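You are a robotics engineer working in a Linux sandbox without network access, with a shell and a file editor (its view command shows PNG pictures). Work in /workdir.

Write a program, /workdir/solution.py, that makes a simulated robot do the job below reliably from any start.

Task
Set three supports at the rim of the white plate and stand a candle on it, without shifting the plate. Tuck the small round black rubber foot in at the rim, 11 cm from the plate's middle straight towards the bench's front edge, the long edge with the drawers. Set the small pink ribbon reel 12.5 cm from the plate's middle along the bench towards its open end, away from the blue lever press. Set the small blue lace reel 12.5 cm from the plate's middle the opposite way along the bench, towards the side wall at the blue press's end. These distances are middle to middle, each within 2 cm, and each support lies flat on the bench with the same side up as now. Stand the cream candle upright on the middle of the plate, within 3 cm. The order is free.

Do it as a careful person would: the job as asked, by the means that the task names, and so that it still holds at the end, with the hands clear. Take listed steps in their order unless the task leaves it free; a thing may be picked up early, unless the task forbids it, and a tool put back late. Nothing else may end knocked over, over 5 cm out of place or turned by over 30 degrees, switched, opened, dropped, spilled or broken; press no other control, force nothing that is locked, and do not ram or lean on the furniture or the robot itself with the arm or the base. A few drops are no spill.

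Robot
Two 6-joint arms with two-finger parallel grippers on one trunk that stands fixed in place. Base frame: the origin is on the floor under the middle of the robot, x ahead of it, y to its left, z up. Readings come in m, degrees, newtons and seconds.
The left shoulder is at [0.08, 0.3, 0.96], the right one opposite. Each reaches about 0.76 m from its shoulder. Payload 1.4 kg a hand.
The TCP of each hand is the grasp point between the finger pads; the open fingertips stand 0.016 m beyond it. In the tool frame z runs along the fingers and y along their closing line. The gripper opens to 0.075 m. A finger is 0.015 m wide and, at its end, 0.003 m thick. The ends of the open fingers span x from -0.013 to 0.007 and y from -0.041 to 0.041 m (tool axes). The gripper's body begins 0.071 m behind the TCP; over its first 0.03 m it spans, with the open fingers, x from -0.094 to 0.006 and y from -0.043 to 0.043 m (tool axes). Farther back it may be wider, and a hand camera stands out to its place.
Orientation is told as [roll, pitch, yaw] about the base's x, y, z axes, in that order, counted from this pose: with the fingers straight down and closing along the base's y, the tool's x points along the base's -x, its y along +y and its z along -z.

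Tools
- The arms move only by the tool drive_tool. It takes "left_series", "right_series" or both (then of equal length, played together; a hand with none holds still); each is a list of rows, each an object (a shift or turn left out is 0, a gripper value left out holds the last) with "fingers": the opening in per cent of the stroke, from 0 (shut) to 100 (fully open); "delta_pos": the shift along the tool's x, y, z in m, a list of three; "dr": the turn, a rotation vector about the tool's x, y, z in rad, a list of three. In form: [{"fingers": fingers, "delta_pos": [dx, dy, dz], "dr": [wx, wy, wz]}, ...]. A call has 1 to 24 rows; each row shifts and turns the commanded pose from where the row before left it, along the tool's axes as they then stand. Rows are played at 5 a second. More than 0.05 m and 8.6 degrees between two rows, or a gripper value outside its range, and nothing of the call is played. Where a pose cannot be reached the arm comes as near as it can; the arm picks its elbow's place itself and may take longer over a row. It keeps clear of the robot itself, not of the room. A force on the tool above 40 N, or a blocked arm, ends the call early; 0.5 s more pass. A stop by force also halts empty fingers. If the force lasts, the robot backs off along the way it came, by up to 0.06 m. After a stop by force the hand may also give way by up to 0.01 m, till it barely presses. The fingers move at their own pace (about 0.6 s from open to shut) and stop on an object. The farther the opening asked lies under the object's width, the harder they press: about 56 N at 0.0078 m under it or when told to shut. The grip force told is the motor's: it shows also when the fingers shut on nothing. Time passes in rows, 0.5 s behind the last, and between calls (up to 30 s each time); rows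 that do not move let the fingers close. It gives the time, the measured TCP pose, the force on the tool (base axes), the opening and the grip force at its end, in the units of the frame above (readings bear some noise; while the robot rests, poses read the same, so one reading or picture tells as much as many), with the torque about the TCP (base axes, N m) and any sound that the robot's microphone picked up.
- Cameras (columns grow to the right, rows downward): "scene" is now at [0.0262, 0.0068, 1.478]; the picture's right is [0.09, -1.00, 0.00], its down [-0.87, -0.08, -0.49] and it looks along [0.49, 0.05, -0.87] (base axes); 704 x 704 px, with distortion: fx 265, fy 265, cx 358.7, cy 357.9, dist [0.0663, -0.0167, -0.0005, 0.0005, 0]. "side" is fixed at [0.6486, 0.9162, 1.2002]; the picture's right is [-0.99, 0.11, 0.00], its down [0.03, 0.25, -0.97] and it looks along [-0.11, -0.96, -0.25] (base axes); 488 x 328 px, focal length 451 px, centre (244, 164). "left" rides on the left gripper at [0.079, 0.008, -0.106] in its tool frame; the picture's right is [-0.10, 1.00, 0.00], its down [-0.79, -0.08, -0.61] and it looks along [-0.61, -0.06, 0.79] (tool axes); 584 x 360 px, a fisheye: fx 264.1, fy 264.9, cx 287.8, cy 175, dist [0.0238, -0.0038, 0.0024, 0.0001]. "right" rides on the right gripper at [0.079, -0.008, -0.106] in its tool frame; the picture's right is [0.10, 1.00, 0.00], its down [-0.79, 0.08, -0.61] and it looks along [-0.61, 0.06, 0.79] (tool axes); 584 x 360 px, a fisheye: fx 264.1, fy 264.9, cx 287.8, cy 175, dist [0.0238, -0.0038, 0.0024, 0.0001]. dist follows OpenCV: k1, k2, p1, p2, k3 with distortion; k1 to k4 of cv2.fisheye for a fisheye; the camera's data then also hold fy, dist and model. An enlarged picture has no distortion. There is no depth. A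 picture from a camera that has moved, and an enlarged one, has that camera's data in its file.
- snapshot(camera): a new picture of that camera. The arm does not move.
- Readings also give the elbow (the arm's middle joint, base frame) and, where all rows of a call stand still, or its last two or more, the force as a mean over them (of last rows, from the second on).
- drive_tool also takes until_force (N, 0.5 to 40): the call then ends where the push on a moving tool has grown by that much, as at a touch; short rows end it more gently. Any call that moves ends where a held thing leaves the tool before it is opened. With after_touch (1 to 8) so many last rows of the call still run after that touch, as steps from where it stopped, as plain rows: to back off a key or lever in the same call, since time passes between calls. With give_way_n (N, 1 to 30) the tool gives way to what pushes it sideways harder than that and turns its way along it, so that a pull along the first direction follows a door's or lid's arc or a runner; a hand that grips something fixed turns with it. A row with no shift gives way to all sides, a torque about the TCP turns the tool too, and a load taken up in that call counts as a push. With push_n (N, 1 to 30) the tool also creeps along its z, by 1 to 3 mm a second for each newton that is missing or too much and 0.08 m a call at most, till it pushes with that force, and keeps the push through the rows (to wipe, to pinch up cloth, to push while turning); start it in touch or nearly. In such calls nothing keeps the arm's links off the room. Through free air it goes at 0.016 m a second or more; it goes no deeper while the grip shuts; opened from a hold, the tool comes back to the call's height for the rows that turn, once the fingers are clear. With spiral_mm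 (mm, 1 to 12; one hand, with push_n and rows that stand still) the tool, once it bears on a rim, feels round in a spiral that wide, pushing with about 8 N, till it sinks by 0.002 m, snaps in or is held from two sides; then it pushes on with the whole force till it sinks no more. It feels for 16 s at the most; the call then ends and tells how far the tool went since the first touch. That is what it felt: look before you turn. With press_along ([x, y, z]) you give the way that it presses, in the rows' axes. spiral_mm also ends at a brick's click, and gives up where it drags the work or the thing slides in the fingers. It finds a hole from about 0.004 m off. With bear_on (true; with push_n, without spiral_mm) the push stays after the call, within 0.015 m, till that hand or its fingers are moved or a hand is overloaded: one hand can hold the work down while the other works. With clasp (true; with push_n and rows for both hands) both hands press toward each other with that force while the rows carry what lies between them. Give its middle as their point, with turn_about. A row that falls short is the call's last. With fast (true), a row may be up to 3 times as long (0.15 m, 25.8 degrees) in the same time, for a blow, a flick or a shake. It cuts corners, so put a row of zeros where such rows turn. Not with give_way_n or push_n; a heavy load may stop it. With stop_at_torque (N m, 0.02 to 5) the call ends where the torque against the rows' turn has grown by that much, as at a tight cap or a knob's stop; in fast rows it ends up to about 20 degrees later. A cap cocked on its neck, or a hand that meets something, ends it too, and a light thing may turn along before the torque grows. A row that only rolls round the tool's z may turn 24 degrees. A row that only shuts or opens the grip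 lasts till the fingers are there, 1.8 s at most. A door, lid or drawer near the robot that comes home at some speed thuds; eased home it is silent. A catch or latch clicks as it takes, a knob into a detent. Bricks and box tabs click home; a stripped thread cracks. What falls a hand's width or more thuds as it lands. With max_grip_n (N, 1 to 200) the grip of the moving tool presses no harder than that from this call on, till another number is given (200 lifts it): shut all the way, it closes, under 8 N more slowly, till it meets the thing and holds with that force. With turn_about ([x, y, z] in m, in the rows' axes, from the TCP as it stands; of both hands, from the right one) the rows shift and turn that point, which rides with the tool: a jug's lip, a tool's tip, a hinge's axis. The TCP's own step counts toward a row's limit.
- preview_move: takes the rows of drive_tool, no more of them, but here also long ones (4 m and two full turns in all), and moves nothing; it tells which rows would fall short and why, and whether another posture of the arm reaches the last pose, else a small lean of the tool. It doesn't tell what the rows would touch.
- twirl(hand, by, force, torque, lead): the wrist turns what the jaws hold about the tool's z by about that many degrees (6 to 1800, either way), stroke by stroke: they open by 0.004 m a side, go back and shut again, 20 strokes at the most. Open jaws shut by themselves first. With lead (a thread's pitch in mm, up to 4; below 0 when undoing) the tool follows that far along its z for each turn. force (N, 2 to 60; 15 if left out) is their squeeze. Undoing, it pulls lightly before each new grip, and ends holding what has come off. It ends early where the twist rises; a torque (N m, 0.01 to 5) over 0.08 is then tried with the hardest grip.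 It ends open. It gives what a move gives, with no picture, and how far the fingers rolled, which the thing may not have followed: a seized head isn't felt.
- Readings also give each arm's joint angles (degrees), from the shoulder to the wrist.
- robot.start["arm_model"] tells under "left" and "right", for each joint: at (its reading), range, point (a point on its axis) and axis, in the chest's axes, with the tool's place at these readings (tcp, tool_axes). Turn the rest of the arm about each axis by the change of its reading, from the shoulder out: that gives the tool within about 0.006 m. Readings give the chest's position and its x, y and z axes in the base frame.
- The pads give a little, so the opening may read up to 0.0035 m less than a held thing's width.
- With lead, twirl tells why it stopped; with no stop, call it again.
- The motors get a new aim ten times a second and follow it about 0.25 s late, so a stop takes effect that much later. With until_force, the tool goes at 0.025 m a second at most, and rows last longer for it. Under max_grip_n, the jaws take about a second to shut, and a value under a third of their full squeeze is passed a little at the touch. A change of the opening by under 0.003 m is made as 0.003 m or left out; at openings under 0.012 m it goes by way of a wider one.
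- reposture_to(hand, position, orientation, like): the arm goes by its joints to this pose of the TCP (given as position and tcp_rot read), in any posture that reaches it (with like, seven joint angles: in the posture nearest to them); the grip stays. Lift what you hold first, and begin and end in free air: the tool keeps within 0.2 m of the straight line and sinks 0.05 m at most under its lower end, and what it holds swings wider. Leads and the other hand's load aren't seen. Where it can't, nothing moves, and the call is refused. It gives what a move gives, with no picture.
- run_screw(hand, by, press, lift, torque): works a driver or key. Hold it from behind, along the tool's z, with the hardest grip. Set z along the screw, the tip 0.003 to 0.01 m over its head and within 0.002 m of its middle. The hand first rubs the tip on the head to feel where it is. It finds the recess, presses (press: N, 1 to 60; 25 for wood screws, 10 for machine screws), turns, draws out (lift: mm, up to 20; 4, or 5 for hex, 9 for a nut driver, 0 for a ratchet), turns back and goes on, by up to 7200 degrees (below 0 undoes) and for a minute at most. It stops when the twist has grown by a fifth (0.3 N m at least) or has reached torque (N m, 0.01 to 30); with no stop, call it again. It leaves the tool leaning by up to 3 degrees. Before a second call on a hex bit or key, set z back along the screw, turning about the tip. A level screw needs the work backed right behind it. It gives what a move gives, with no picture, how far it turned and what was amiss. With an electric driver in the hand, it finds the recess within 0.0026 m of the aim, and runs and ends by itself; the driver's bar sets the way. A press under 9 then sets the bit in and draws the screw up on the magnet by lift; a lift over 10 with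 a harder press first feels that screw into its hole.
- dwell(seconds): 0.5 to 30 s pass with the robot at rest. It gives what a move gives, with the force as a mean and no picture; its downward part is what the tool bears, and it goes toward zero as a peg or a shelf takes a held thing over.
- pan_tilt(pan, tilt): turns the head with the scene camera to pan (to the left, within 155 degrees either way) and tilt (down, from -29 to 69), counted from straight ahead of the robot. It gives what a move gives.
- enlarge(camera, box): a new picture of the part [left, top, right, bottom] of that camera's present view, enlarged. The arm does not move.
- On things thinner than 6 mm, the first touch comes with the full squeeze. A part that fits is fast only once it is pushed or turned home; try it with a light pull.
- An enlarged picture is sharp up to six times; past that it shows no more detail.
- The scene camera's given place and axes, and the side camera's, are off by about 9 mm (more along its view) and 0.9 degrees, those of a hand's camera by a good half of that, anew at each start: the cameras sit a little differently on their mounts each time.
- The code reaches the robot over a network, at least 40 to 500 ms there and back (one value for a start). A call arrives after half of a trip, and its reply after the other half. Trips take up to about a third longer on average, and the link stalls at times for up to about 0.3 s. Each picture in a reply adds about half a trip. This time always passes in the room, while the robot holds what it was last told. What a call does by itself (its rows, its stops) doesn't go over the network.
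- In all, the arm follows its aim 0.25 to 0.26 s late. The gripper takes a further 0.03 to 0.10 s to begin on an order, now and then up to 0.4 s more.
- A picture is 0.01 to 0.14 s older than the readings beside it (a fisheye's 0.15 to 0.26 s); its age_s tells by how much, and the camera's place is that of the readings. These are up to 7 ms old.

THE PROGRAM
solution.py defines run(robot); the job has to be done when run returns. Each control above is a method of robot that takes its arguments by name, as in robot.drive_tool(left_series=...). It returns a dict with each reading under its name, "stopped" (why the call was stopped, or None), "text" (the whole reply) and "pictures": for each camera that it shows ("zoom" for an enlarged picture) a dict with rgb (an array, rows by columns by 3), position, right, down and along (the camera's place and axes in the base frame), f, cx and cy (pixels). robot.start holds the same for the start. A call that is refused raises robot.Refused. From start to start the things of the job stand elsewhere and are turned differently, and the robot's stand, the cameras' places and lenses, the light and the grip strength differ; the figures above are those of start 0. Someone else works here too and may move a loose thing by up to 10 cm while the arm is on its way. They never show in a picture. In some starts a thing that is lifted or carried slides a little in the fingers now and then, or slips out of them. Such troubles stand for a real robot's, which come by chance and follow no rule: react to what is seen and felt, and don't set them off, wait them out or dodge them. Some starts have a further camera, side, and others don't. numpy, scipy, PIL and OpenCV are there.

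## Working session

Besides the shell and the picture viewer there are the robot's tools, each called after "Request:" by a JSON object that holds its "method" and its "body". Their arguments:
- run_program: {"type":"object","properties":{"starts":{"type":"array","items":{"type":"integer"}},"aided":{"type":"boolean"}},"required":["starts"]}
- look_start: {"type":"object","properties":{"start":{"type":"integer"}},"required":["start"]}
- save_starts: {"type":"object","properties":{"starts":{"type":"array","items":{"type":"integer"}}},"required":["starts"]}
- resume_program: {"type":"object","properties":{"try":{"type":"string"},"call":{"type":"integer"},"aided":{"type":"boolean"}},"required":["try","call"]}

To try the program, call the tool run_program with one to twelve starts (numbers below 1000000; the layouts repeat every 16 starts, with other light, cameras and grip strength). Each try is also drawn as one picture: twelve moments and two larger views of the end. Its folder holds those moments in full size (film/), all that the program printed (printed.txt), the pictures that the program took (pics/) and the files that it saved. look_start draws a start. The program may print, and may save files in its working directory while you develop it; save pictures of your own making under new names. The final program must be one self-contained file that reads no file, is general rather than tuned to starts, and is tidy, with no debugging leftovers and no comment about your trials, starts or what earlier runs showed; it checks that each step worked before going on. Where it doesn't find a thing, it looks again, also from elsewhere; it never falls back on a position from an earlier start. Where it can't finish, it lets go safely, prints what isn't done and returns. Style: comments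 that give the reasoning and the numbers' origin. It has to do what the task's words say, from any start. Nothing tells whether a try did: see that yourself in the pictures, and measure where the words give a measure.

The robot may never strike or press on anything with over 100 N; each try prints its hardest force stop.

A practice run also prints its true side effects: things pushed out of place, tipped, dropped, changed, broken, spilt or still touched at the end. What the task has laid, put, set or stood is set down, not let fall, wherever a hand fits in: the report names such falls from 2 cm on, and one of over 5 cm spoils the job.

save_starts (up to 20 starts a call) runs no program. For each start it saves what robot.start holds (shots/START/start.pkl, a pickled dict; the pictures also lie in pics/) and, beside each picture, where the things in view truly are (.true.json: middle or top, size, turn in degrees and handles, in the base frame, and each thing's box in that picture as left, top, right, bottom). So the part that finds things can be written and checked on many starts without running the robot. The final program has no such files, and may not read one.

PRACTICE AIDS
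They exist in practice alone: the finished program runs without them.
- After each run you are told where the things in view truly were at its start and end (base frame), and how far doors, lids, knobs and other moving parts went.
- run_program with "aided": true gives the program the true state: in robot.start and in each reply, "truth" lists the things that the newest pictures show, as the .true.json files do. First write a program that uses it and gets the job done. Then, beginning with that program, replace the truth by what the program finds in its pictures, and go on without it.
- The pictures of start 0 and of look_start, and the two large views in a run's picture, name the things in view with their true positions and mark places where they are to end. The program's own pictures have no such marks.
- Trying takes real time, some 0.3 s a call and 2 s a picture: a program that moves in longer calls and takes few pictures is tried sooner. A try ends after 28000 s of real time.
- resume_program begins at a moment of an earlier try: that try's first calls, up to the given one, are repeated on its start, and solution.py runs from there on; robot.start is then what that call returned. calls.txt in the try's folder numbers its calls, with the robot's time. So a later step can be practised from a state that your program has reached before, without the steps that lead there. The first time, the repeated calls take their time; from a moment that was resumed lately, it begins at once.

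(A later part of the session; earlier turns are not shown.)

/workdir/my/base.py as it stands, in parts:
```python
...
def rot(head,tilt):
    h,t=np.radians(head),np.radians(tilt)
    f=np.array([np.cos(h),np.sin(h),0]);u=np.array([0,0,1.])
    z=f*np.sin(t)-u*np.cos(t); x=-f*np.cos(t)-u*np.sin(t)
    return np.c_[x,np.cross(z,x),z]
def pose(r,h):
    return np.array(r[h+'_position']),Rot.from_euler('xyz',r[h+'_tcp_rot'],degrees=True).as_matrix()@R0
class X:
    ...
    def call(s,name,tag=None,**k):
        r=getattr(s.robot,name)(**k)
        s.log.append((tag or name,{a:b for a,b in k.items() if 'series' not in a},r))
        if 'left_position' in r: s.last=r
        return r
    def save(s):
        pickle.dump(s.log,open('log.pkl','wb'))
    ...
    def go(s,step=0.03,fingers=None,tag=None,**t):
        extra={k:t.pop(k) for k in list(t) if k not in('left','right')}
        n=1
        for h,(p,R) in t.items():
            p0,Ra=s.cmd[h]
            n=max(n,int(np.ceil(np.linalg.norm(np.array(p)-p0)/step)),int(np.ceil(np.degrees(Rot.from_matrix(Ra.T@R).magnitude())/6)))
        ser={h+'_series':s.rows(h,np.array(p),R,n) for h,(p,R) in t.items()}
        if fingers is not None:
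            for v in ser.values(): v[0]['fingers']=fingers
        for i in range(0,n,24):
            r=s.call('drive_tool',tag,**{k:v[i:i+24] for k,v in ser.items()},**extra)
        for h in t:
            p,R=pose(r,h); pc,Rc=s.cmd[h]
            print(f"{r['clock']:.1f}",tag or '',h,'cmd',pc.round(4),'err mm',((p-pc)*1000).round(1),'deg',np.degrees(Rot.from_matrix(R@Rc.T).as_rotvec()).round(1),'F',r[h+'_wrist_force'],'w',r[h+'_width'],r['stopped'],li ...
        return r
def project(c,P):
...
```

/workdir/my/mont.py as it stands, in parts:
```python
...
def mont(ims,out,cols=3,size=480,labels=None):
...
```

View /workdir/my/m.png

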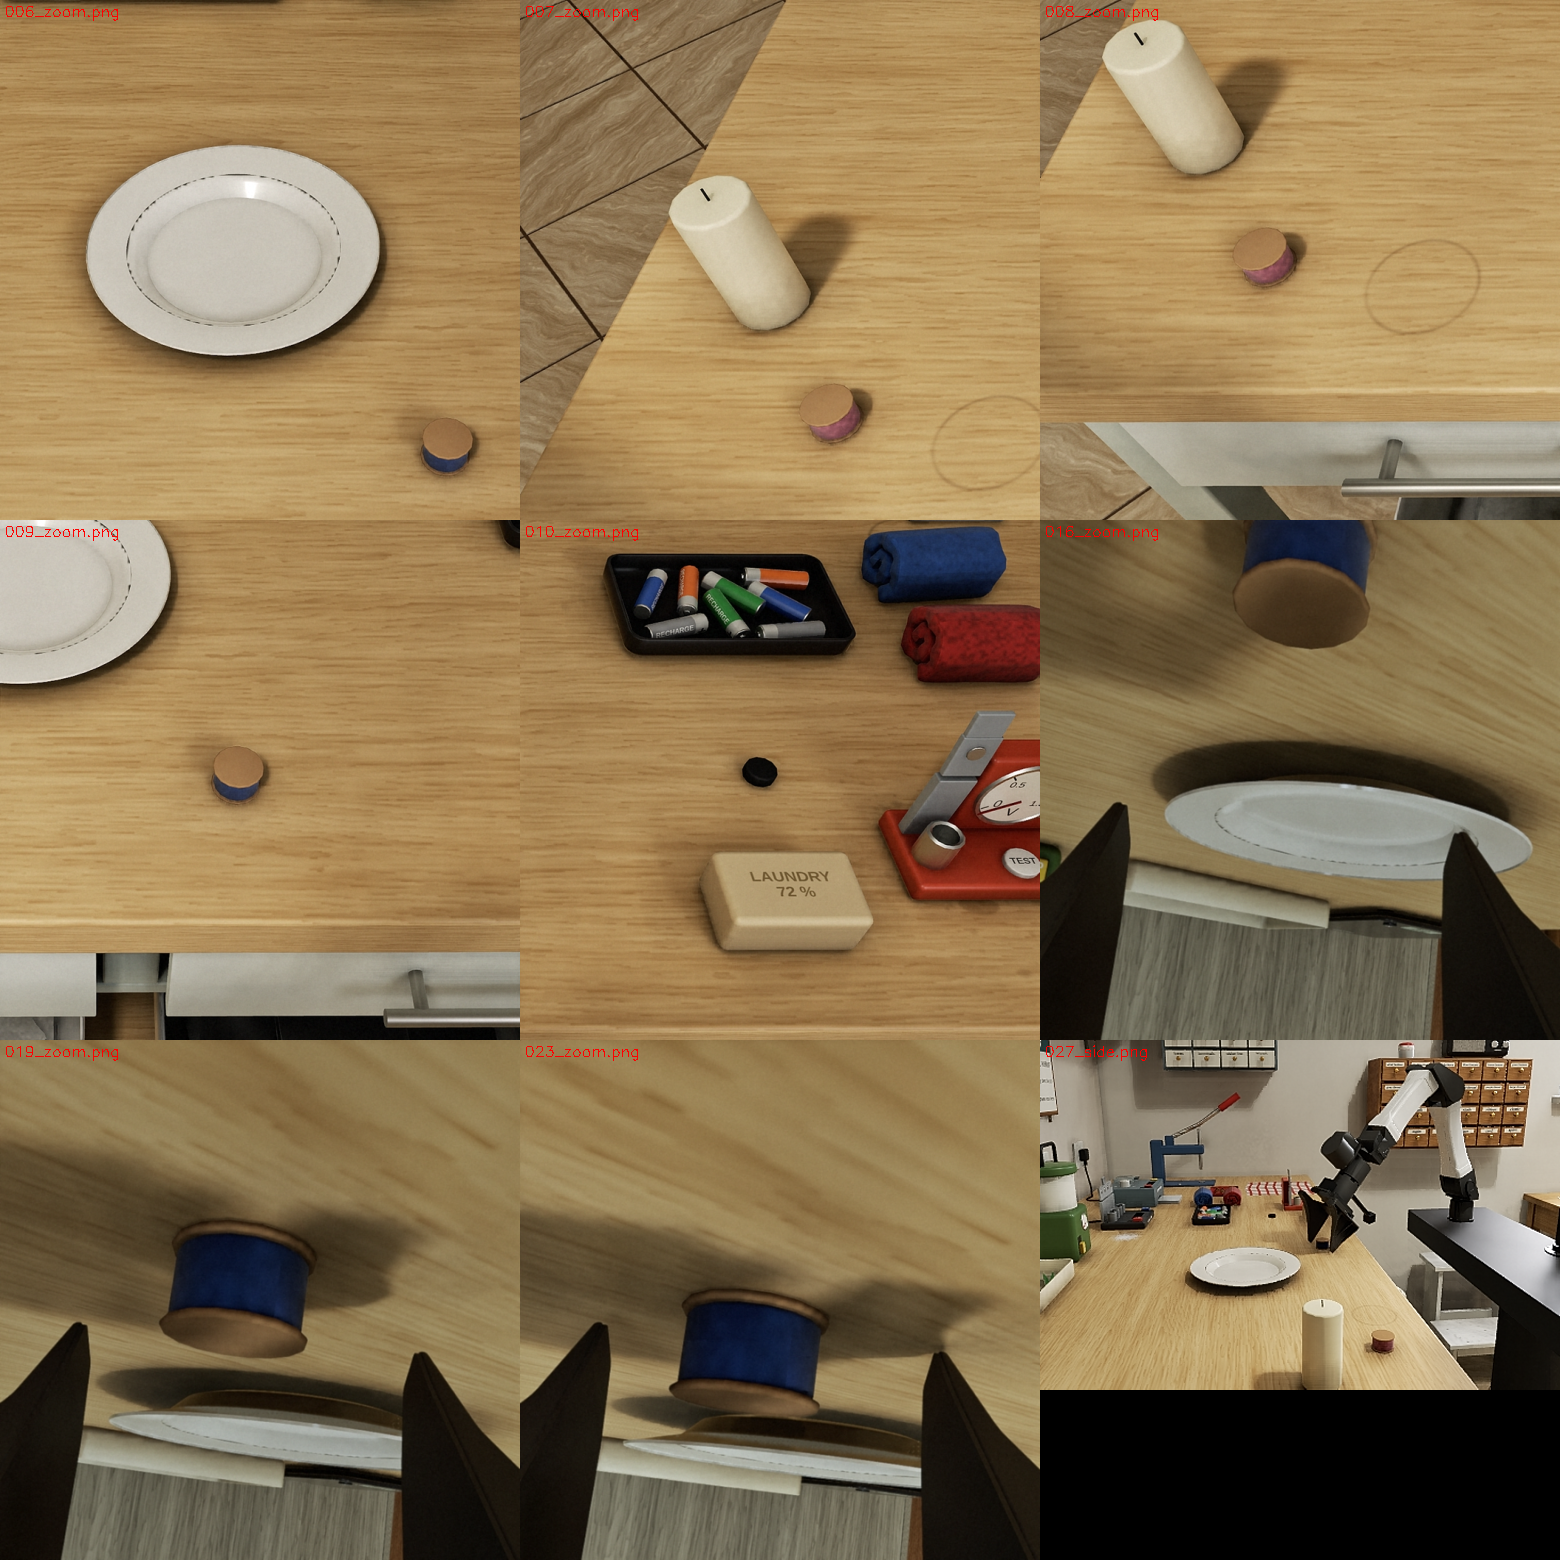

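```bash
cd /workdir; python3 - <<'E'
s=open('my/base.py').read()
s=s.replace("""        n=1
        for h,(p,R) in t.items():
            p0,Ra=s.cmd[h]""","""        n=1
        for h,(p,R) in t.items():
            s.cmd[h]=pose(s.last,h)
            p0,Ra=s.cmd[h]""")
s=s.replace(",r['stopped'],list(r['pictures']))",",(r['stopped'] or '')[:40],[l[:150] for l in r['text'].split('\\n') if 'reach' in l])")
s+='''
def truth(r):
    return {t['name']:np.array(t['centre']) for t in r['truth'] if 'centre' in t}
'''
open('my/base.py','w').write(s)
E
cat > my/e2.py <<'E'
def run(robot):
    x=X(robot)
    try: explore(x)
    finally: x.save()
def explore(x):
    up=np.array([0,0,.11])
    x.go(left=(x.cmd['left'][0]+up,x.cmd['left'][1]),right=(x.cmd['right'][0]+up,x.cmd['right'][1]))
    x.go(left=([.42,.25,1.03],rot(0,20)),right=([.3,-.58,1.03],rot(-50,20)))
    sc=x.robot.start['pictures']['side']
    for hd,t,f in [(0,0,100),(-90,0,100),(-90,0,40),(90,0,100),(0,45,100)]:
        p=np.array([.42,.25,.97])
        x.go(left=(p,rot(hd,t)),fingers=f); x.go(left=(p,rot(hd,t)))
        u,v=project(sc,p+[0,0,.08])[0]
        x.call('enlarge',f'{hd} {t} {f}',camera='side',box=[int(u-80),int(v-80),int(u+80),int(v+80)])
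    # step down onto the bench
    x.go(left=([.52,.18,.97],rot(-10,35)))
    p=np.array([.52,.18,.895]);R=rot(-10,35)
    x.go(left=(p,R));x.go(left=(p,R))
    for i in range(16):
        r=x.call('drive_tool',left_series=[{'delta_pos':list(R.T@[0,0,-.002])},{},{}])
        print(i,r['left_position'],r['left_tcp_rot'],r['left_mean force'],r['left_torque'])
    for i in range(10):
        r=x.call('drive_tool',left_series=[{'delta_pos':list(R.T@[0,0,.002])},{},{}])
        print(i,r['left_position'],r['left_tcp_rot'],r['left_mean force'],r['left_torque'])
    for d in ([0,.002,0],[0,-.002,0],[.002,0,0],[-.002,0,0]):
      for i in range(4):
        r=x.call('drive_tool',left_series=[{'delta_pos':list(R.T@d)}])
        print(d,r['left_position'],r['left_tcp_rot'])
E
cat my/base.py my/e2.py > solution.py
```

```text
(no output)
```

Request:
{"method": "run_program", "body": {"starts": [0], "aided": true}}

```text
start 0: the program ran to its end; ended at 80 s after 63 calls; force stops 0; side effects: none; picture: runs/003_start0/film.png
truly, at the start (base frame, m): rubber foot middle [0.575, -0.382, 0.864], turned 122.0 degrees; bench front edge top [0.505, -0.282, 0.86], turned -90.0 degrees; ribbon reel middle [0.468, 0.344, 0.87], turned 111.0 degrees; bench top top [0.905, -0.282, 0.86], turned -90.0 degrees; lace reel middle [0.479, -0.097, 0.87], turned 155.0 degrees; candle middle [0.564, 0.415, 0.91], turned 48.0 degrees; plate middle [0.651, 0.044, 0.872], turned -90.0 degrees; battery tester test button middle [0.488, -0.519, 0.877], slid to -0.0 (shut 0.0, open 0.002); battery tester middle [0.503, -0.499, 0.902], turned -90.0 degrees; battery tester contact arm middle [0.518, -0.464, 0.956], turned to 95.0 degrees (shut 0.0, open 95.0); laundry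 soap bar middle [0.46, -0.359, 0.877], turned -90.0 degrees; left bench drawer middle [0.572, 0.224, 0.721], slid to 0.0 (shut 0.0, open 0.328); checked tea towel middle [0.522, -0.802, 0.861], its own corners [[0.399, -0.676, 0.861], [0.395, -0.915, 0.861], [0.636, -0.922, 0.861], [0.641, -0.683, 0.861]], 100% lying open; rolled socks middle [0.686, -0.57, 0.883]; middle bench drawer middle [0.572, -0.282, 0.722], slid to 0.0 (shut 0.0, open 0.328); rechargeable battery middle [0.708, -0.44, 0.871], turned -174.0 degrees
truly, at the end (base frame, m): rubber foot middle [0.575, -0.382, 0.864], turned 122.0 degrees; bench front edge top [0.505, -0.282, 0.86], turned -90.0 degrees; ribbon reel middle [0.468, 0.344, 0.87], turned 111.0 degrees; bench top top [0.905, -0.282, 0.86], turned -90.0 degrees; lace reel middle [0.479, -0.097, 0.87], turned 155.0 degrees; candle middle [0.564, 0.415, 0.91], turned 48.0 degrees; plate middle [0.651, 0.044, 0.872], turned -90.0 degrees; left bench drawer middle [0.572, 0.224, 0.721], slid to 0.0 (shut 0.0, open 0.328); battery tester test button middle [0.488, -0.519, 0.877], slid to -0.0 (shut 0.0, open 0.002); battery tester contact arm middle [0.518, -0.464, 0.956], turned to 95.0 degrees (shut 0.0, open 95.0); battery tester middle [0.503, -0.499, 0.902], turned -90.0 degrees; laundry soap bar middle [0.46, -0.359, 0.877], turned -90.0 degrees; checked tea towel middle [0.522, -0.802, 0.861], its own corners [[0.399, -0.676, 0.861], [0.395, -0.915, 0.861], [0.636, -0.922, 0.861], [0.641, -0.683, 0.861]], 100% lying open; rolled socks middle [0.686, -0.57, 0.883]
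truly, parts that move: battery tester test button slides from 0 (shut) to 2 (open) mm: -0 at the start, -0 to -0 on the way, -0 at the end; battery tester contact arm turns from 0 (shut) to 95 (open) degrees: 95 at the start, 95 to 95 on the way, 95 at the end; left bench drawer slides from 0 (shut) to 328 (open) mm: 0 at the start, 0 to 0 on the way, 0 at the end; middle bench drawer slides from 0 (shut) to 328 (open) mm: 0 at the start, 0 to 0 on the way, 0 at the end
1, 0.02, 6.29] [-0.14, 0.17, -0.03]
9 [0.5191, 0.1784, 0.882] [-0.2, -34.8, -10.6] [1.01, 0.43, 6.51] [-0.2, 0.17, -0.06]
10 [0.5188, 0.1785, 0.8818] [-0.2, -34.9, -10.6] [0.45, 0.43, 7.84] [-0.16, 0.24, -0.03]
11 [0.5189, 0.1786, 0.8816] [-0.2, -34.9, -10.7] [-1.16, 1.02, 8.08] [-0.26, 0.24, -0.1]
12 [0.5189, 0.1786, 0.8815] [-0.2, -34.9, -10.7] [-0.72, 0.7, 8.74] [-0.25, 0.25, -0.1]
13 [0.5188, 0.1785, 0.8814] [-0.2, -35.2, -10.6] [-0.62, 0.88, 9.8] [-0.28, 0.21, -0.1]
14 [0.5191, 0.1786, 0.8809] [-0.3, -35.2, -10.6] [-1.3, 1.29, 10.76] [-0.32, 0.3, -0.12]
15 [0.5191, 0.1785, 0.8807] [-0.2, -35.2, -10.6] [-2.82, 2.09, 11.46] [-0.34, 0.27, -0.17]
0 [0.519, 0.1786, 0.8809] [-0.3, -35.2, -10.6] [-2.43, 1.56, 9.74] [-0.26, 0.25, -0.13]
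1 [0.519, 0.1786, 0.881] [-0.3, -35.2, -10.6] [-2.65, 1.98, 8.48] [-0.26, 0.21, -0.16]
2 [0.519, 0.1786, 0.8812] [-0.3, -35.2, -10.6] [-3.18, 1.76, 7.38] [-0.2, 0.15, -0.12]
3 [0.519, 0.1787, 0.8813] [-0.3, -35.2, -10.6] [-2.73, 1.68, 6.59] [-0.19, 0.13, -0.17]
4 [0.5189, 0.1786, 0.8814] [-0.3, -35.2, -10.6] [-4.0, 2.64, 5.41] [-0.24, 0.06, -0.15]
5 [0.5189, 0.1788, 0.8816] [-0.3, -35.2, -10.6] [-5.75, 2.42, 3.69] [-0.17, 0.01, -0.1]
6 [0.5188, 0.1788, 0.8818] [-0.3, -35.2, -10.6] [-2.89, 1.73, 3.79] [-0.16, 0.01, -0.1]
7 [0.5188, 0.1788, 0.8818] [-0.2, -35.2, -10.6] [-4.09, 2.32, 3.02] [-0.16, 0.01, -0.08]
8 [0.5189, 0.1789, 0.8819] [-0.2, -35.1, -10.6] [-5.71, 2.38, 1.22] [-0.15, -0.03, -0.1]
9 [0.5187, 0.1789, 0.8821] [-0.2, -35.0, -10.7] [-5.38, 2.19, -0.53] [-0.02, -0.05, -0.02]
[0, 0.002, 0] [0.519, 0.1799, 0.8823] [-0.3, -35.1, -10.6]
[0, 0.002, 0] [0.5191, 0.1804, 0.8823] [-0.2, -35.1, -10.5]
[0, 0.002, 0] [0.5194, 0.1813, 0.8823] [-0.2, -35.1, -10.5]
[0, 0.002, 0] [0.5195, 0.1821, 0.8824] [-0.3, -35.0, -10.6]
[0, -0.002, 0] [0.5194, 0.1818, 0.8822] [-0.3, -35.0, -10.6]
[0, -0.002, 0] [0.519, 0.1805, 0.8823] [-0.3, -35.0, -10.7]
[0, -0.002, 0] [0.519, 0.18, 0.8825] [-0.3, -35.0, -10.8]
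[0, -0.002, 0] [0.5189, 0.1796, 0.8825] [-0.2, -34.9, -10.8]
[0.002, 0, 0] [0.519, 0.1796, 0.8825] [-0.1, -34.7, -10.9]
[0.002, 0, 0] [0.5193, 0.1795, 0.8824] [-0.1, -34.3, -10.9]
[0.002, 0, 0] [0.5198, 0.1794, 0.8822] [-0.1, -33.9, -10.9]
[0.002, 0, 0] [0.5205, 0.1791, 0.8819] [-0.1, -33.7, -10.9]
[-0.002, 0, 0] [0.5205, 0.1789, 0.8822] [0.0, -33.7, -10.9]
[-0.002, 0, 0] [0.5205, 0.1789, 0.8822] [-0.1, -33.7, -10.9]
[-0.002, 0, 0] [0.5204, 0.1789, 0.8822] [-0.1, -33.9, -10.9]
[-0.002, 0, 0] [0.5201, 0.1789, 0.8824] [-0.1, -34.5, -10.9]
```

```bash
cd /workdir; head -25 runs/003_start0/printed.txt | cut -c1-220; cat > my/shape.py <<'E'
import sys; sys.path.insert(0,'my')
from base import *; from mont import mont
log=pickle.load(open('runs/003_start0/log.pkl','rb'))
ims=[];last=None
for tag,k,r in log:
    if 'left_position' in r: last=r
    if 'zoom' in r['pictures']:
        c=r['pictures']['zoom']; im=c['rgb'][:,:,::-1].copy()
        im=(255*(im/255.)**0.6).astype(np.uint8)
        p,R=pose(last,'left')
        for q,col in [([0,0,0],(0,0,255)),([.079,.008,-.106],(0,255,0)),([-.094,0,-.071],(255,0,0)),([.006,0,-.071],(255,0,0)),([0,.043,-.071],(255,0,255)),([0,-.043,-.071],(255,0,255))]:
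            u,v=project(c,p+R@q)[0]; cv2.circle(im,(int(u),int(v)),3,col,-1)
        d=(p-c['position'])@c['along']; print(tag,'px per cm',c['f']/d*.01,im.shape)
        ims.append(im)
mont(ims,'my/m.png',3,488)
E
python3 my/shape.py
```

```text
1.5  left cmd [0.398  0.3015 0.9962] err mm [-0.3  0.9 -2.9] deg [-0.   0.4  0.1] F [-4.5, -0.7, -3.3] w 0.0749  []
1.5  right cmd [ 0.3522 -0.507   0.997 ] err mm [ 0.7  0.3 -4.3] deg [0.2 0.5 0. ] F [-3.1, 1.2, -2.5] w 0.0749  []
4.0  left cmd [0.42 0.25 1.03] err mm [-0.1 -0.3 -0.4] deg [-0.1  0.7 -0.2] F [6.2, 0.1, 3.1] w 0.0749  []
4.0  right cmd [ 0.3  -0.58  1.03] err mm [0.3 0.3 1.6] deg [ 0.3 -0.   0.6] F [3.6, -3.0, 2.1] w 0.0749  []
5.7  left cmd [0.42 0.25 0.97] err mm [ 0.5 -1.1  5. ] deg [ 0.6 -1.4 -0.1] F [-0.8, 0.8, 0.3] w 0.0749  []
6.7  left cmd [0.42 0.25 0.97] err mm [-0.5  0.4  0.2] deg [-0.1  0.1  0.1] F [-6.8, 0.3, -2.8] w 0.0749  []
10.9  left cmd [0.42 0.25 0.97] err mm [ 1.4  1.  -3.5] deg [-0.3  0.7  0.5] F [6.6, -1.1, 1.6] w 0.0749  []
11.8  left cmd [0.42 0.25 0.97] err mm [-0.5  0.7 -1.6] deg [-0.3  0.3  0.1] F [3.9, -1.2, 1.4] w 0.0749  []
13.7  left cmd [0.42 0.25 0.97] err mm [-0.2 -0.6 -0.1] deg [ 0.1 -0.1 -0.3] F [3.4, -0.3, 1.0] w 0.0301  []
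14.6  left cmd [0.42 0.25 0.97] err mm [-0.6  0.3 -0.4] deg [ 0.1  0.1 -0.2] F [-3.6, 0.3, -2.7] w 0.0301  []
18.1  left cmd [0.42 0.25 0.97] err mm [-0.7 -2.4  1.5] deg [-0.000e+00 -1.000e-01  1.389e+02] F [3.4, -1.4, 0.5] w 0.0749  ['left hand out of reach, approached as far as the arm can: row 1 (row 1: joint 6 at its end (1 
19.1  left cmd [0.42 0.25 0.97] err mm [-1.1 -2.7  0.8] deg [-0.000e+00 -1.000e-01  1.389e+02] F [3.3, -1.8, 0.6] w 0.0749  ['left hand out of reach, approached as far as the arm can: row 1 (row 1: joint 6 at its end (1 
24.7  left cmd [0.42 0.25 0.97] err mm [0.8 0.  1.9] deg [ 0.3 -0.  -1.6] F [2.5, -0.6, -0.8] w 0.0749  []
25.7  left cmd [0.42 0.25 0.97] err mm [-0.5 -0.2  0.4] deg [-0.1 -0.4  0. ] F [0.3, -0.9, 1.3] w 0.0749  []
27.8  left cmd [0.52 0.18 0.97] err mm [-0.2  3.1  4.7] deg [-0.1 -1.   1.1] F [-8.3, 3.3, -3.5] w 0.0749  []
29.1  left cmd [0.52  0.18  0.895] err mm [1.4 0.5 3.4] deg [ 0.  -0.2  0.1] F [-1.3, -0.2, 2.1] w 0.0749  []
30.0  left cmd [0.52  0.18  0.895] err mm [-1.2 -0.4 -1. ] deg [-0.1  0.2 -0.4] F [0.1, -0.2, 1.5] w 0.0749  []
0 [0.5187, 0.1793, 0.8922] [-0.1, -34.7, -10.3] [-0.09, 0.29, 2.08] [0.02, 0.04, 0.0]
1 [0.5193, 0.1792, 0.8897] [-0.1, -34.7, -10.4] [0.81, 0.2, 1.89] [0.06, 0.06, 0.05]
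2 [0.5196, 0.1788, 0.8886] [-0.1, -34.8, -10.4] [0.41, 0.21, 1.98] [0.02, 0.03, -0.01]
3 [0.5198, 0.1788, 0.8869] [-0.1, -34.8, -10.4] [-0.01, 0.03, 2.18] [0.05, 0.08, 0.01]
4 [0.5188, 0.1788, 0.8845] [-0.1, -34.8, -10.4] [1.0, -0.1, 1.85] [0.04, 0.03, 0.03]
5 [0.5189, 0.1785, 0.8825] [-0.1, -34.6, -10.5] [-0.83, 0.38, 2.17] [0.01, 0.1, 0.05]
6 [0.519, 0.1784, 0.8824] [-0.1, -34.7, -10.5] [-0.18, 0.92, 3.81] [-0.13, 0.09, -0.04]
7 [0.5191, 0.1785, 0.8822] [-0.1, -34.7, -10.5] [1.48, -0.2, 5.37] [-0.13, 0.14, -0.04]
0 0 100 px per cm 12.776790520846967 (328, 488, 3)
-90 0 100 px per cm 12.7740415323545 (328, 488, 3)
-90 0 40 px per cm 12.77227858307215 (328, 488, 3)
90 0 100 px per cm 12.725701937774335 (328, 488, 3)
0 45 100 px per cm 12.767460642751042 (328, 488, 3)
```

View /workdir/my/m.png

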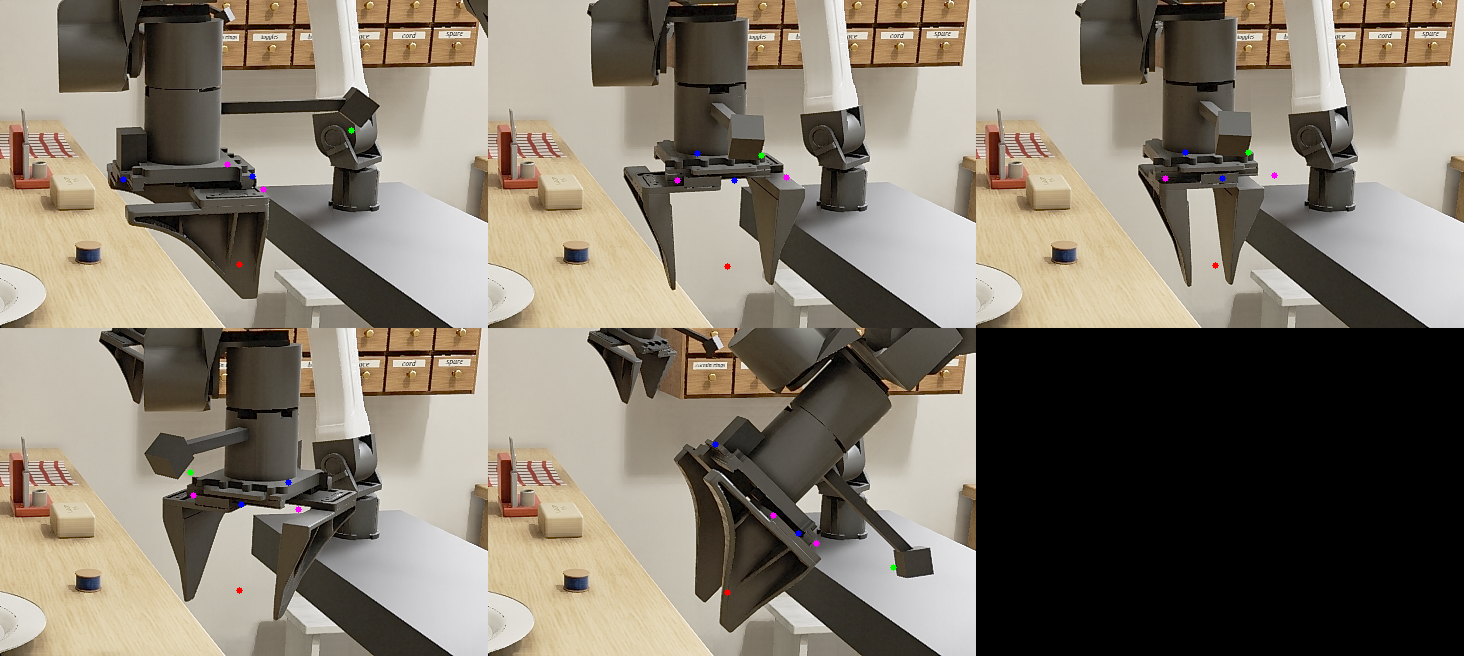

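```bash
cd /workdir; cat > my/e3.py <<'E'
def ext(side,p,R):
    b=np.array([0.06,0.3*side,0.96])
    W=p-0.1665*R[:,2]-0.0441*R[:,0]
    d=W-b; a=np.array([d[0],d[1],0]);a/=np.linalg.norm(a)
    n=np.array([-a[1],a[0],0])
    z0=R[:,2]-n*(R[:,2]@n); z0/=np.linalg.norm(z0)
    return np.linalg.norm(W-0.074*z0-b-0.02*a)
def run(robot):
    x=X(robot)
    try: explore(x)
    finally: x.save()
def explore(x):
    up=np.array([0,0,.11])
    x.go(left=(x.cmd['left'][0]+up,x.cmd['left'][1]),right=(x.cmd['right'][0]+up,x.cmd['right'][1]))
    park={'left':([.27,.58,1.04],rot(50,20)),'right':([.27,-.58,1.04],rot(-50,20))}
    x.go(**park)
    x.call('pan_tilt',pan=0,tilt=50)
    r=x.call('snapshot','scene',camera='scene'); sc=r['pictures']['scene']; T=truth(r)
    for y in(.27,0,-.27):
        u,v=project(sc,[T['plate'][0]-.08,y,.86])[0]; w=sc['f']*.27
        x.call('enlarge','scenez',camera='scene',box=[int(u-w),int(v-w),int(u+w),int(v+w)])
    P=T['plate']
    def look(h,tag,at):
        r=x.call('snapshot',tag,camera=h); c=r['pictures'][h]
        u,v=project(c,at)[0]; u=np.clip(u,110,474); v=np.clip(v,110,250)
        x.call('enlarge',tag+' z',camera=h,box=[int(u-110),int(v-110),int(u+110),int(v+110)])
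    for h,side,n,g in [('right',-1,'lace reel',P+[0,-.135,0]),('right',-1,'rubber foot',P+[-.12,0,0]),('left',1,'ribbon reel',P+[0,.135,0]),('left',1,'candle',P+[0,0,.07])]:
        O=T[n].copy()
        head=lambda q:np.degrees(np.arctan2(q[1]-.3*side,q[0]-.06))
        hg=head(g)
        t=next((t for t in range(25,70) if ext(side,g+[0,0,.05],rot(hg,t))<0.511),70)
        R=rot(head(O),t)
        if n=='candle':
            O[2]=.935; pts=[O-R[:,2]*.09,O-R[:,2]*.05]
        else: pts=[O+[0,0,.075],O+[0,0,.035]]
        hi=pts[0].copy(); hi[2]=1.04
        x.go(**{h:(hi,R)})
        for i,p in enumerate(pts):
            x.go(**{h:(p,R)}); look(h,f'{n} pick{i}',T[n])
        x.go(**{h:(hi,R)})
        R=rot(hg,t); hi=g-R[:,2]*.03; hi[2]=1.02
        x.go(**{h:(hi,R)})
        for i,dz in enumerate((.05,)):
            x.go(**{h:(g+[0,0,dz],R)},fingers=42 if n!='candle' else 64); look(h,f'{n} place{i}',g*.5+P*.5)
        x.call('snapshot',f'{n} scene',camera='scene')
        x.go(**{h:(hi,R)},fingers=100)
        if n in('rubber foot','candle'): x.go(**{h:park[h]})
E
cat my/base.py my/e3.py > solution.py
```

```text
(no output)
```

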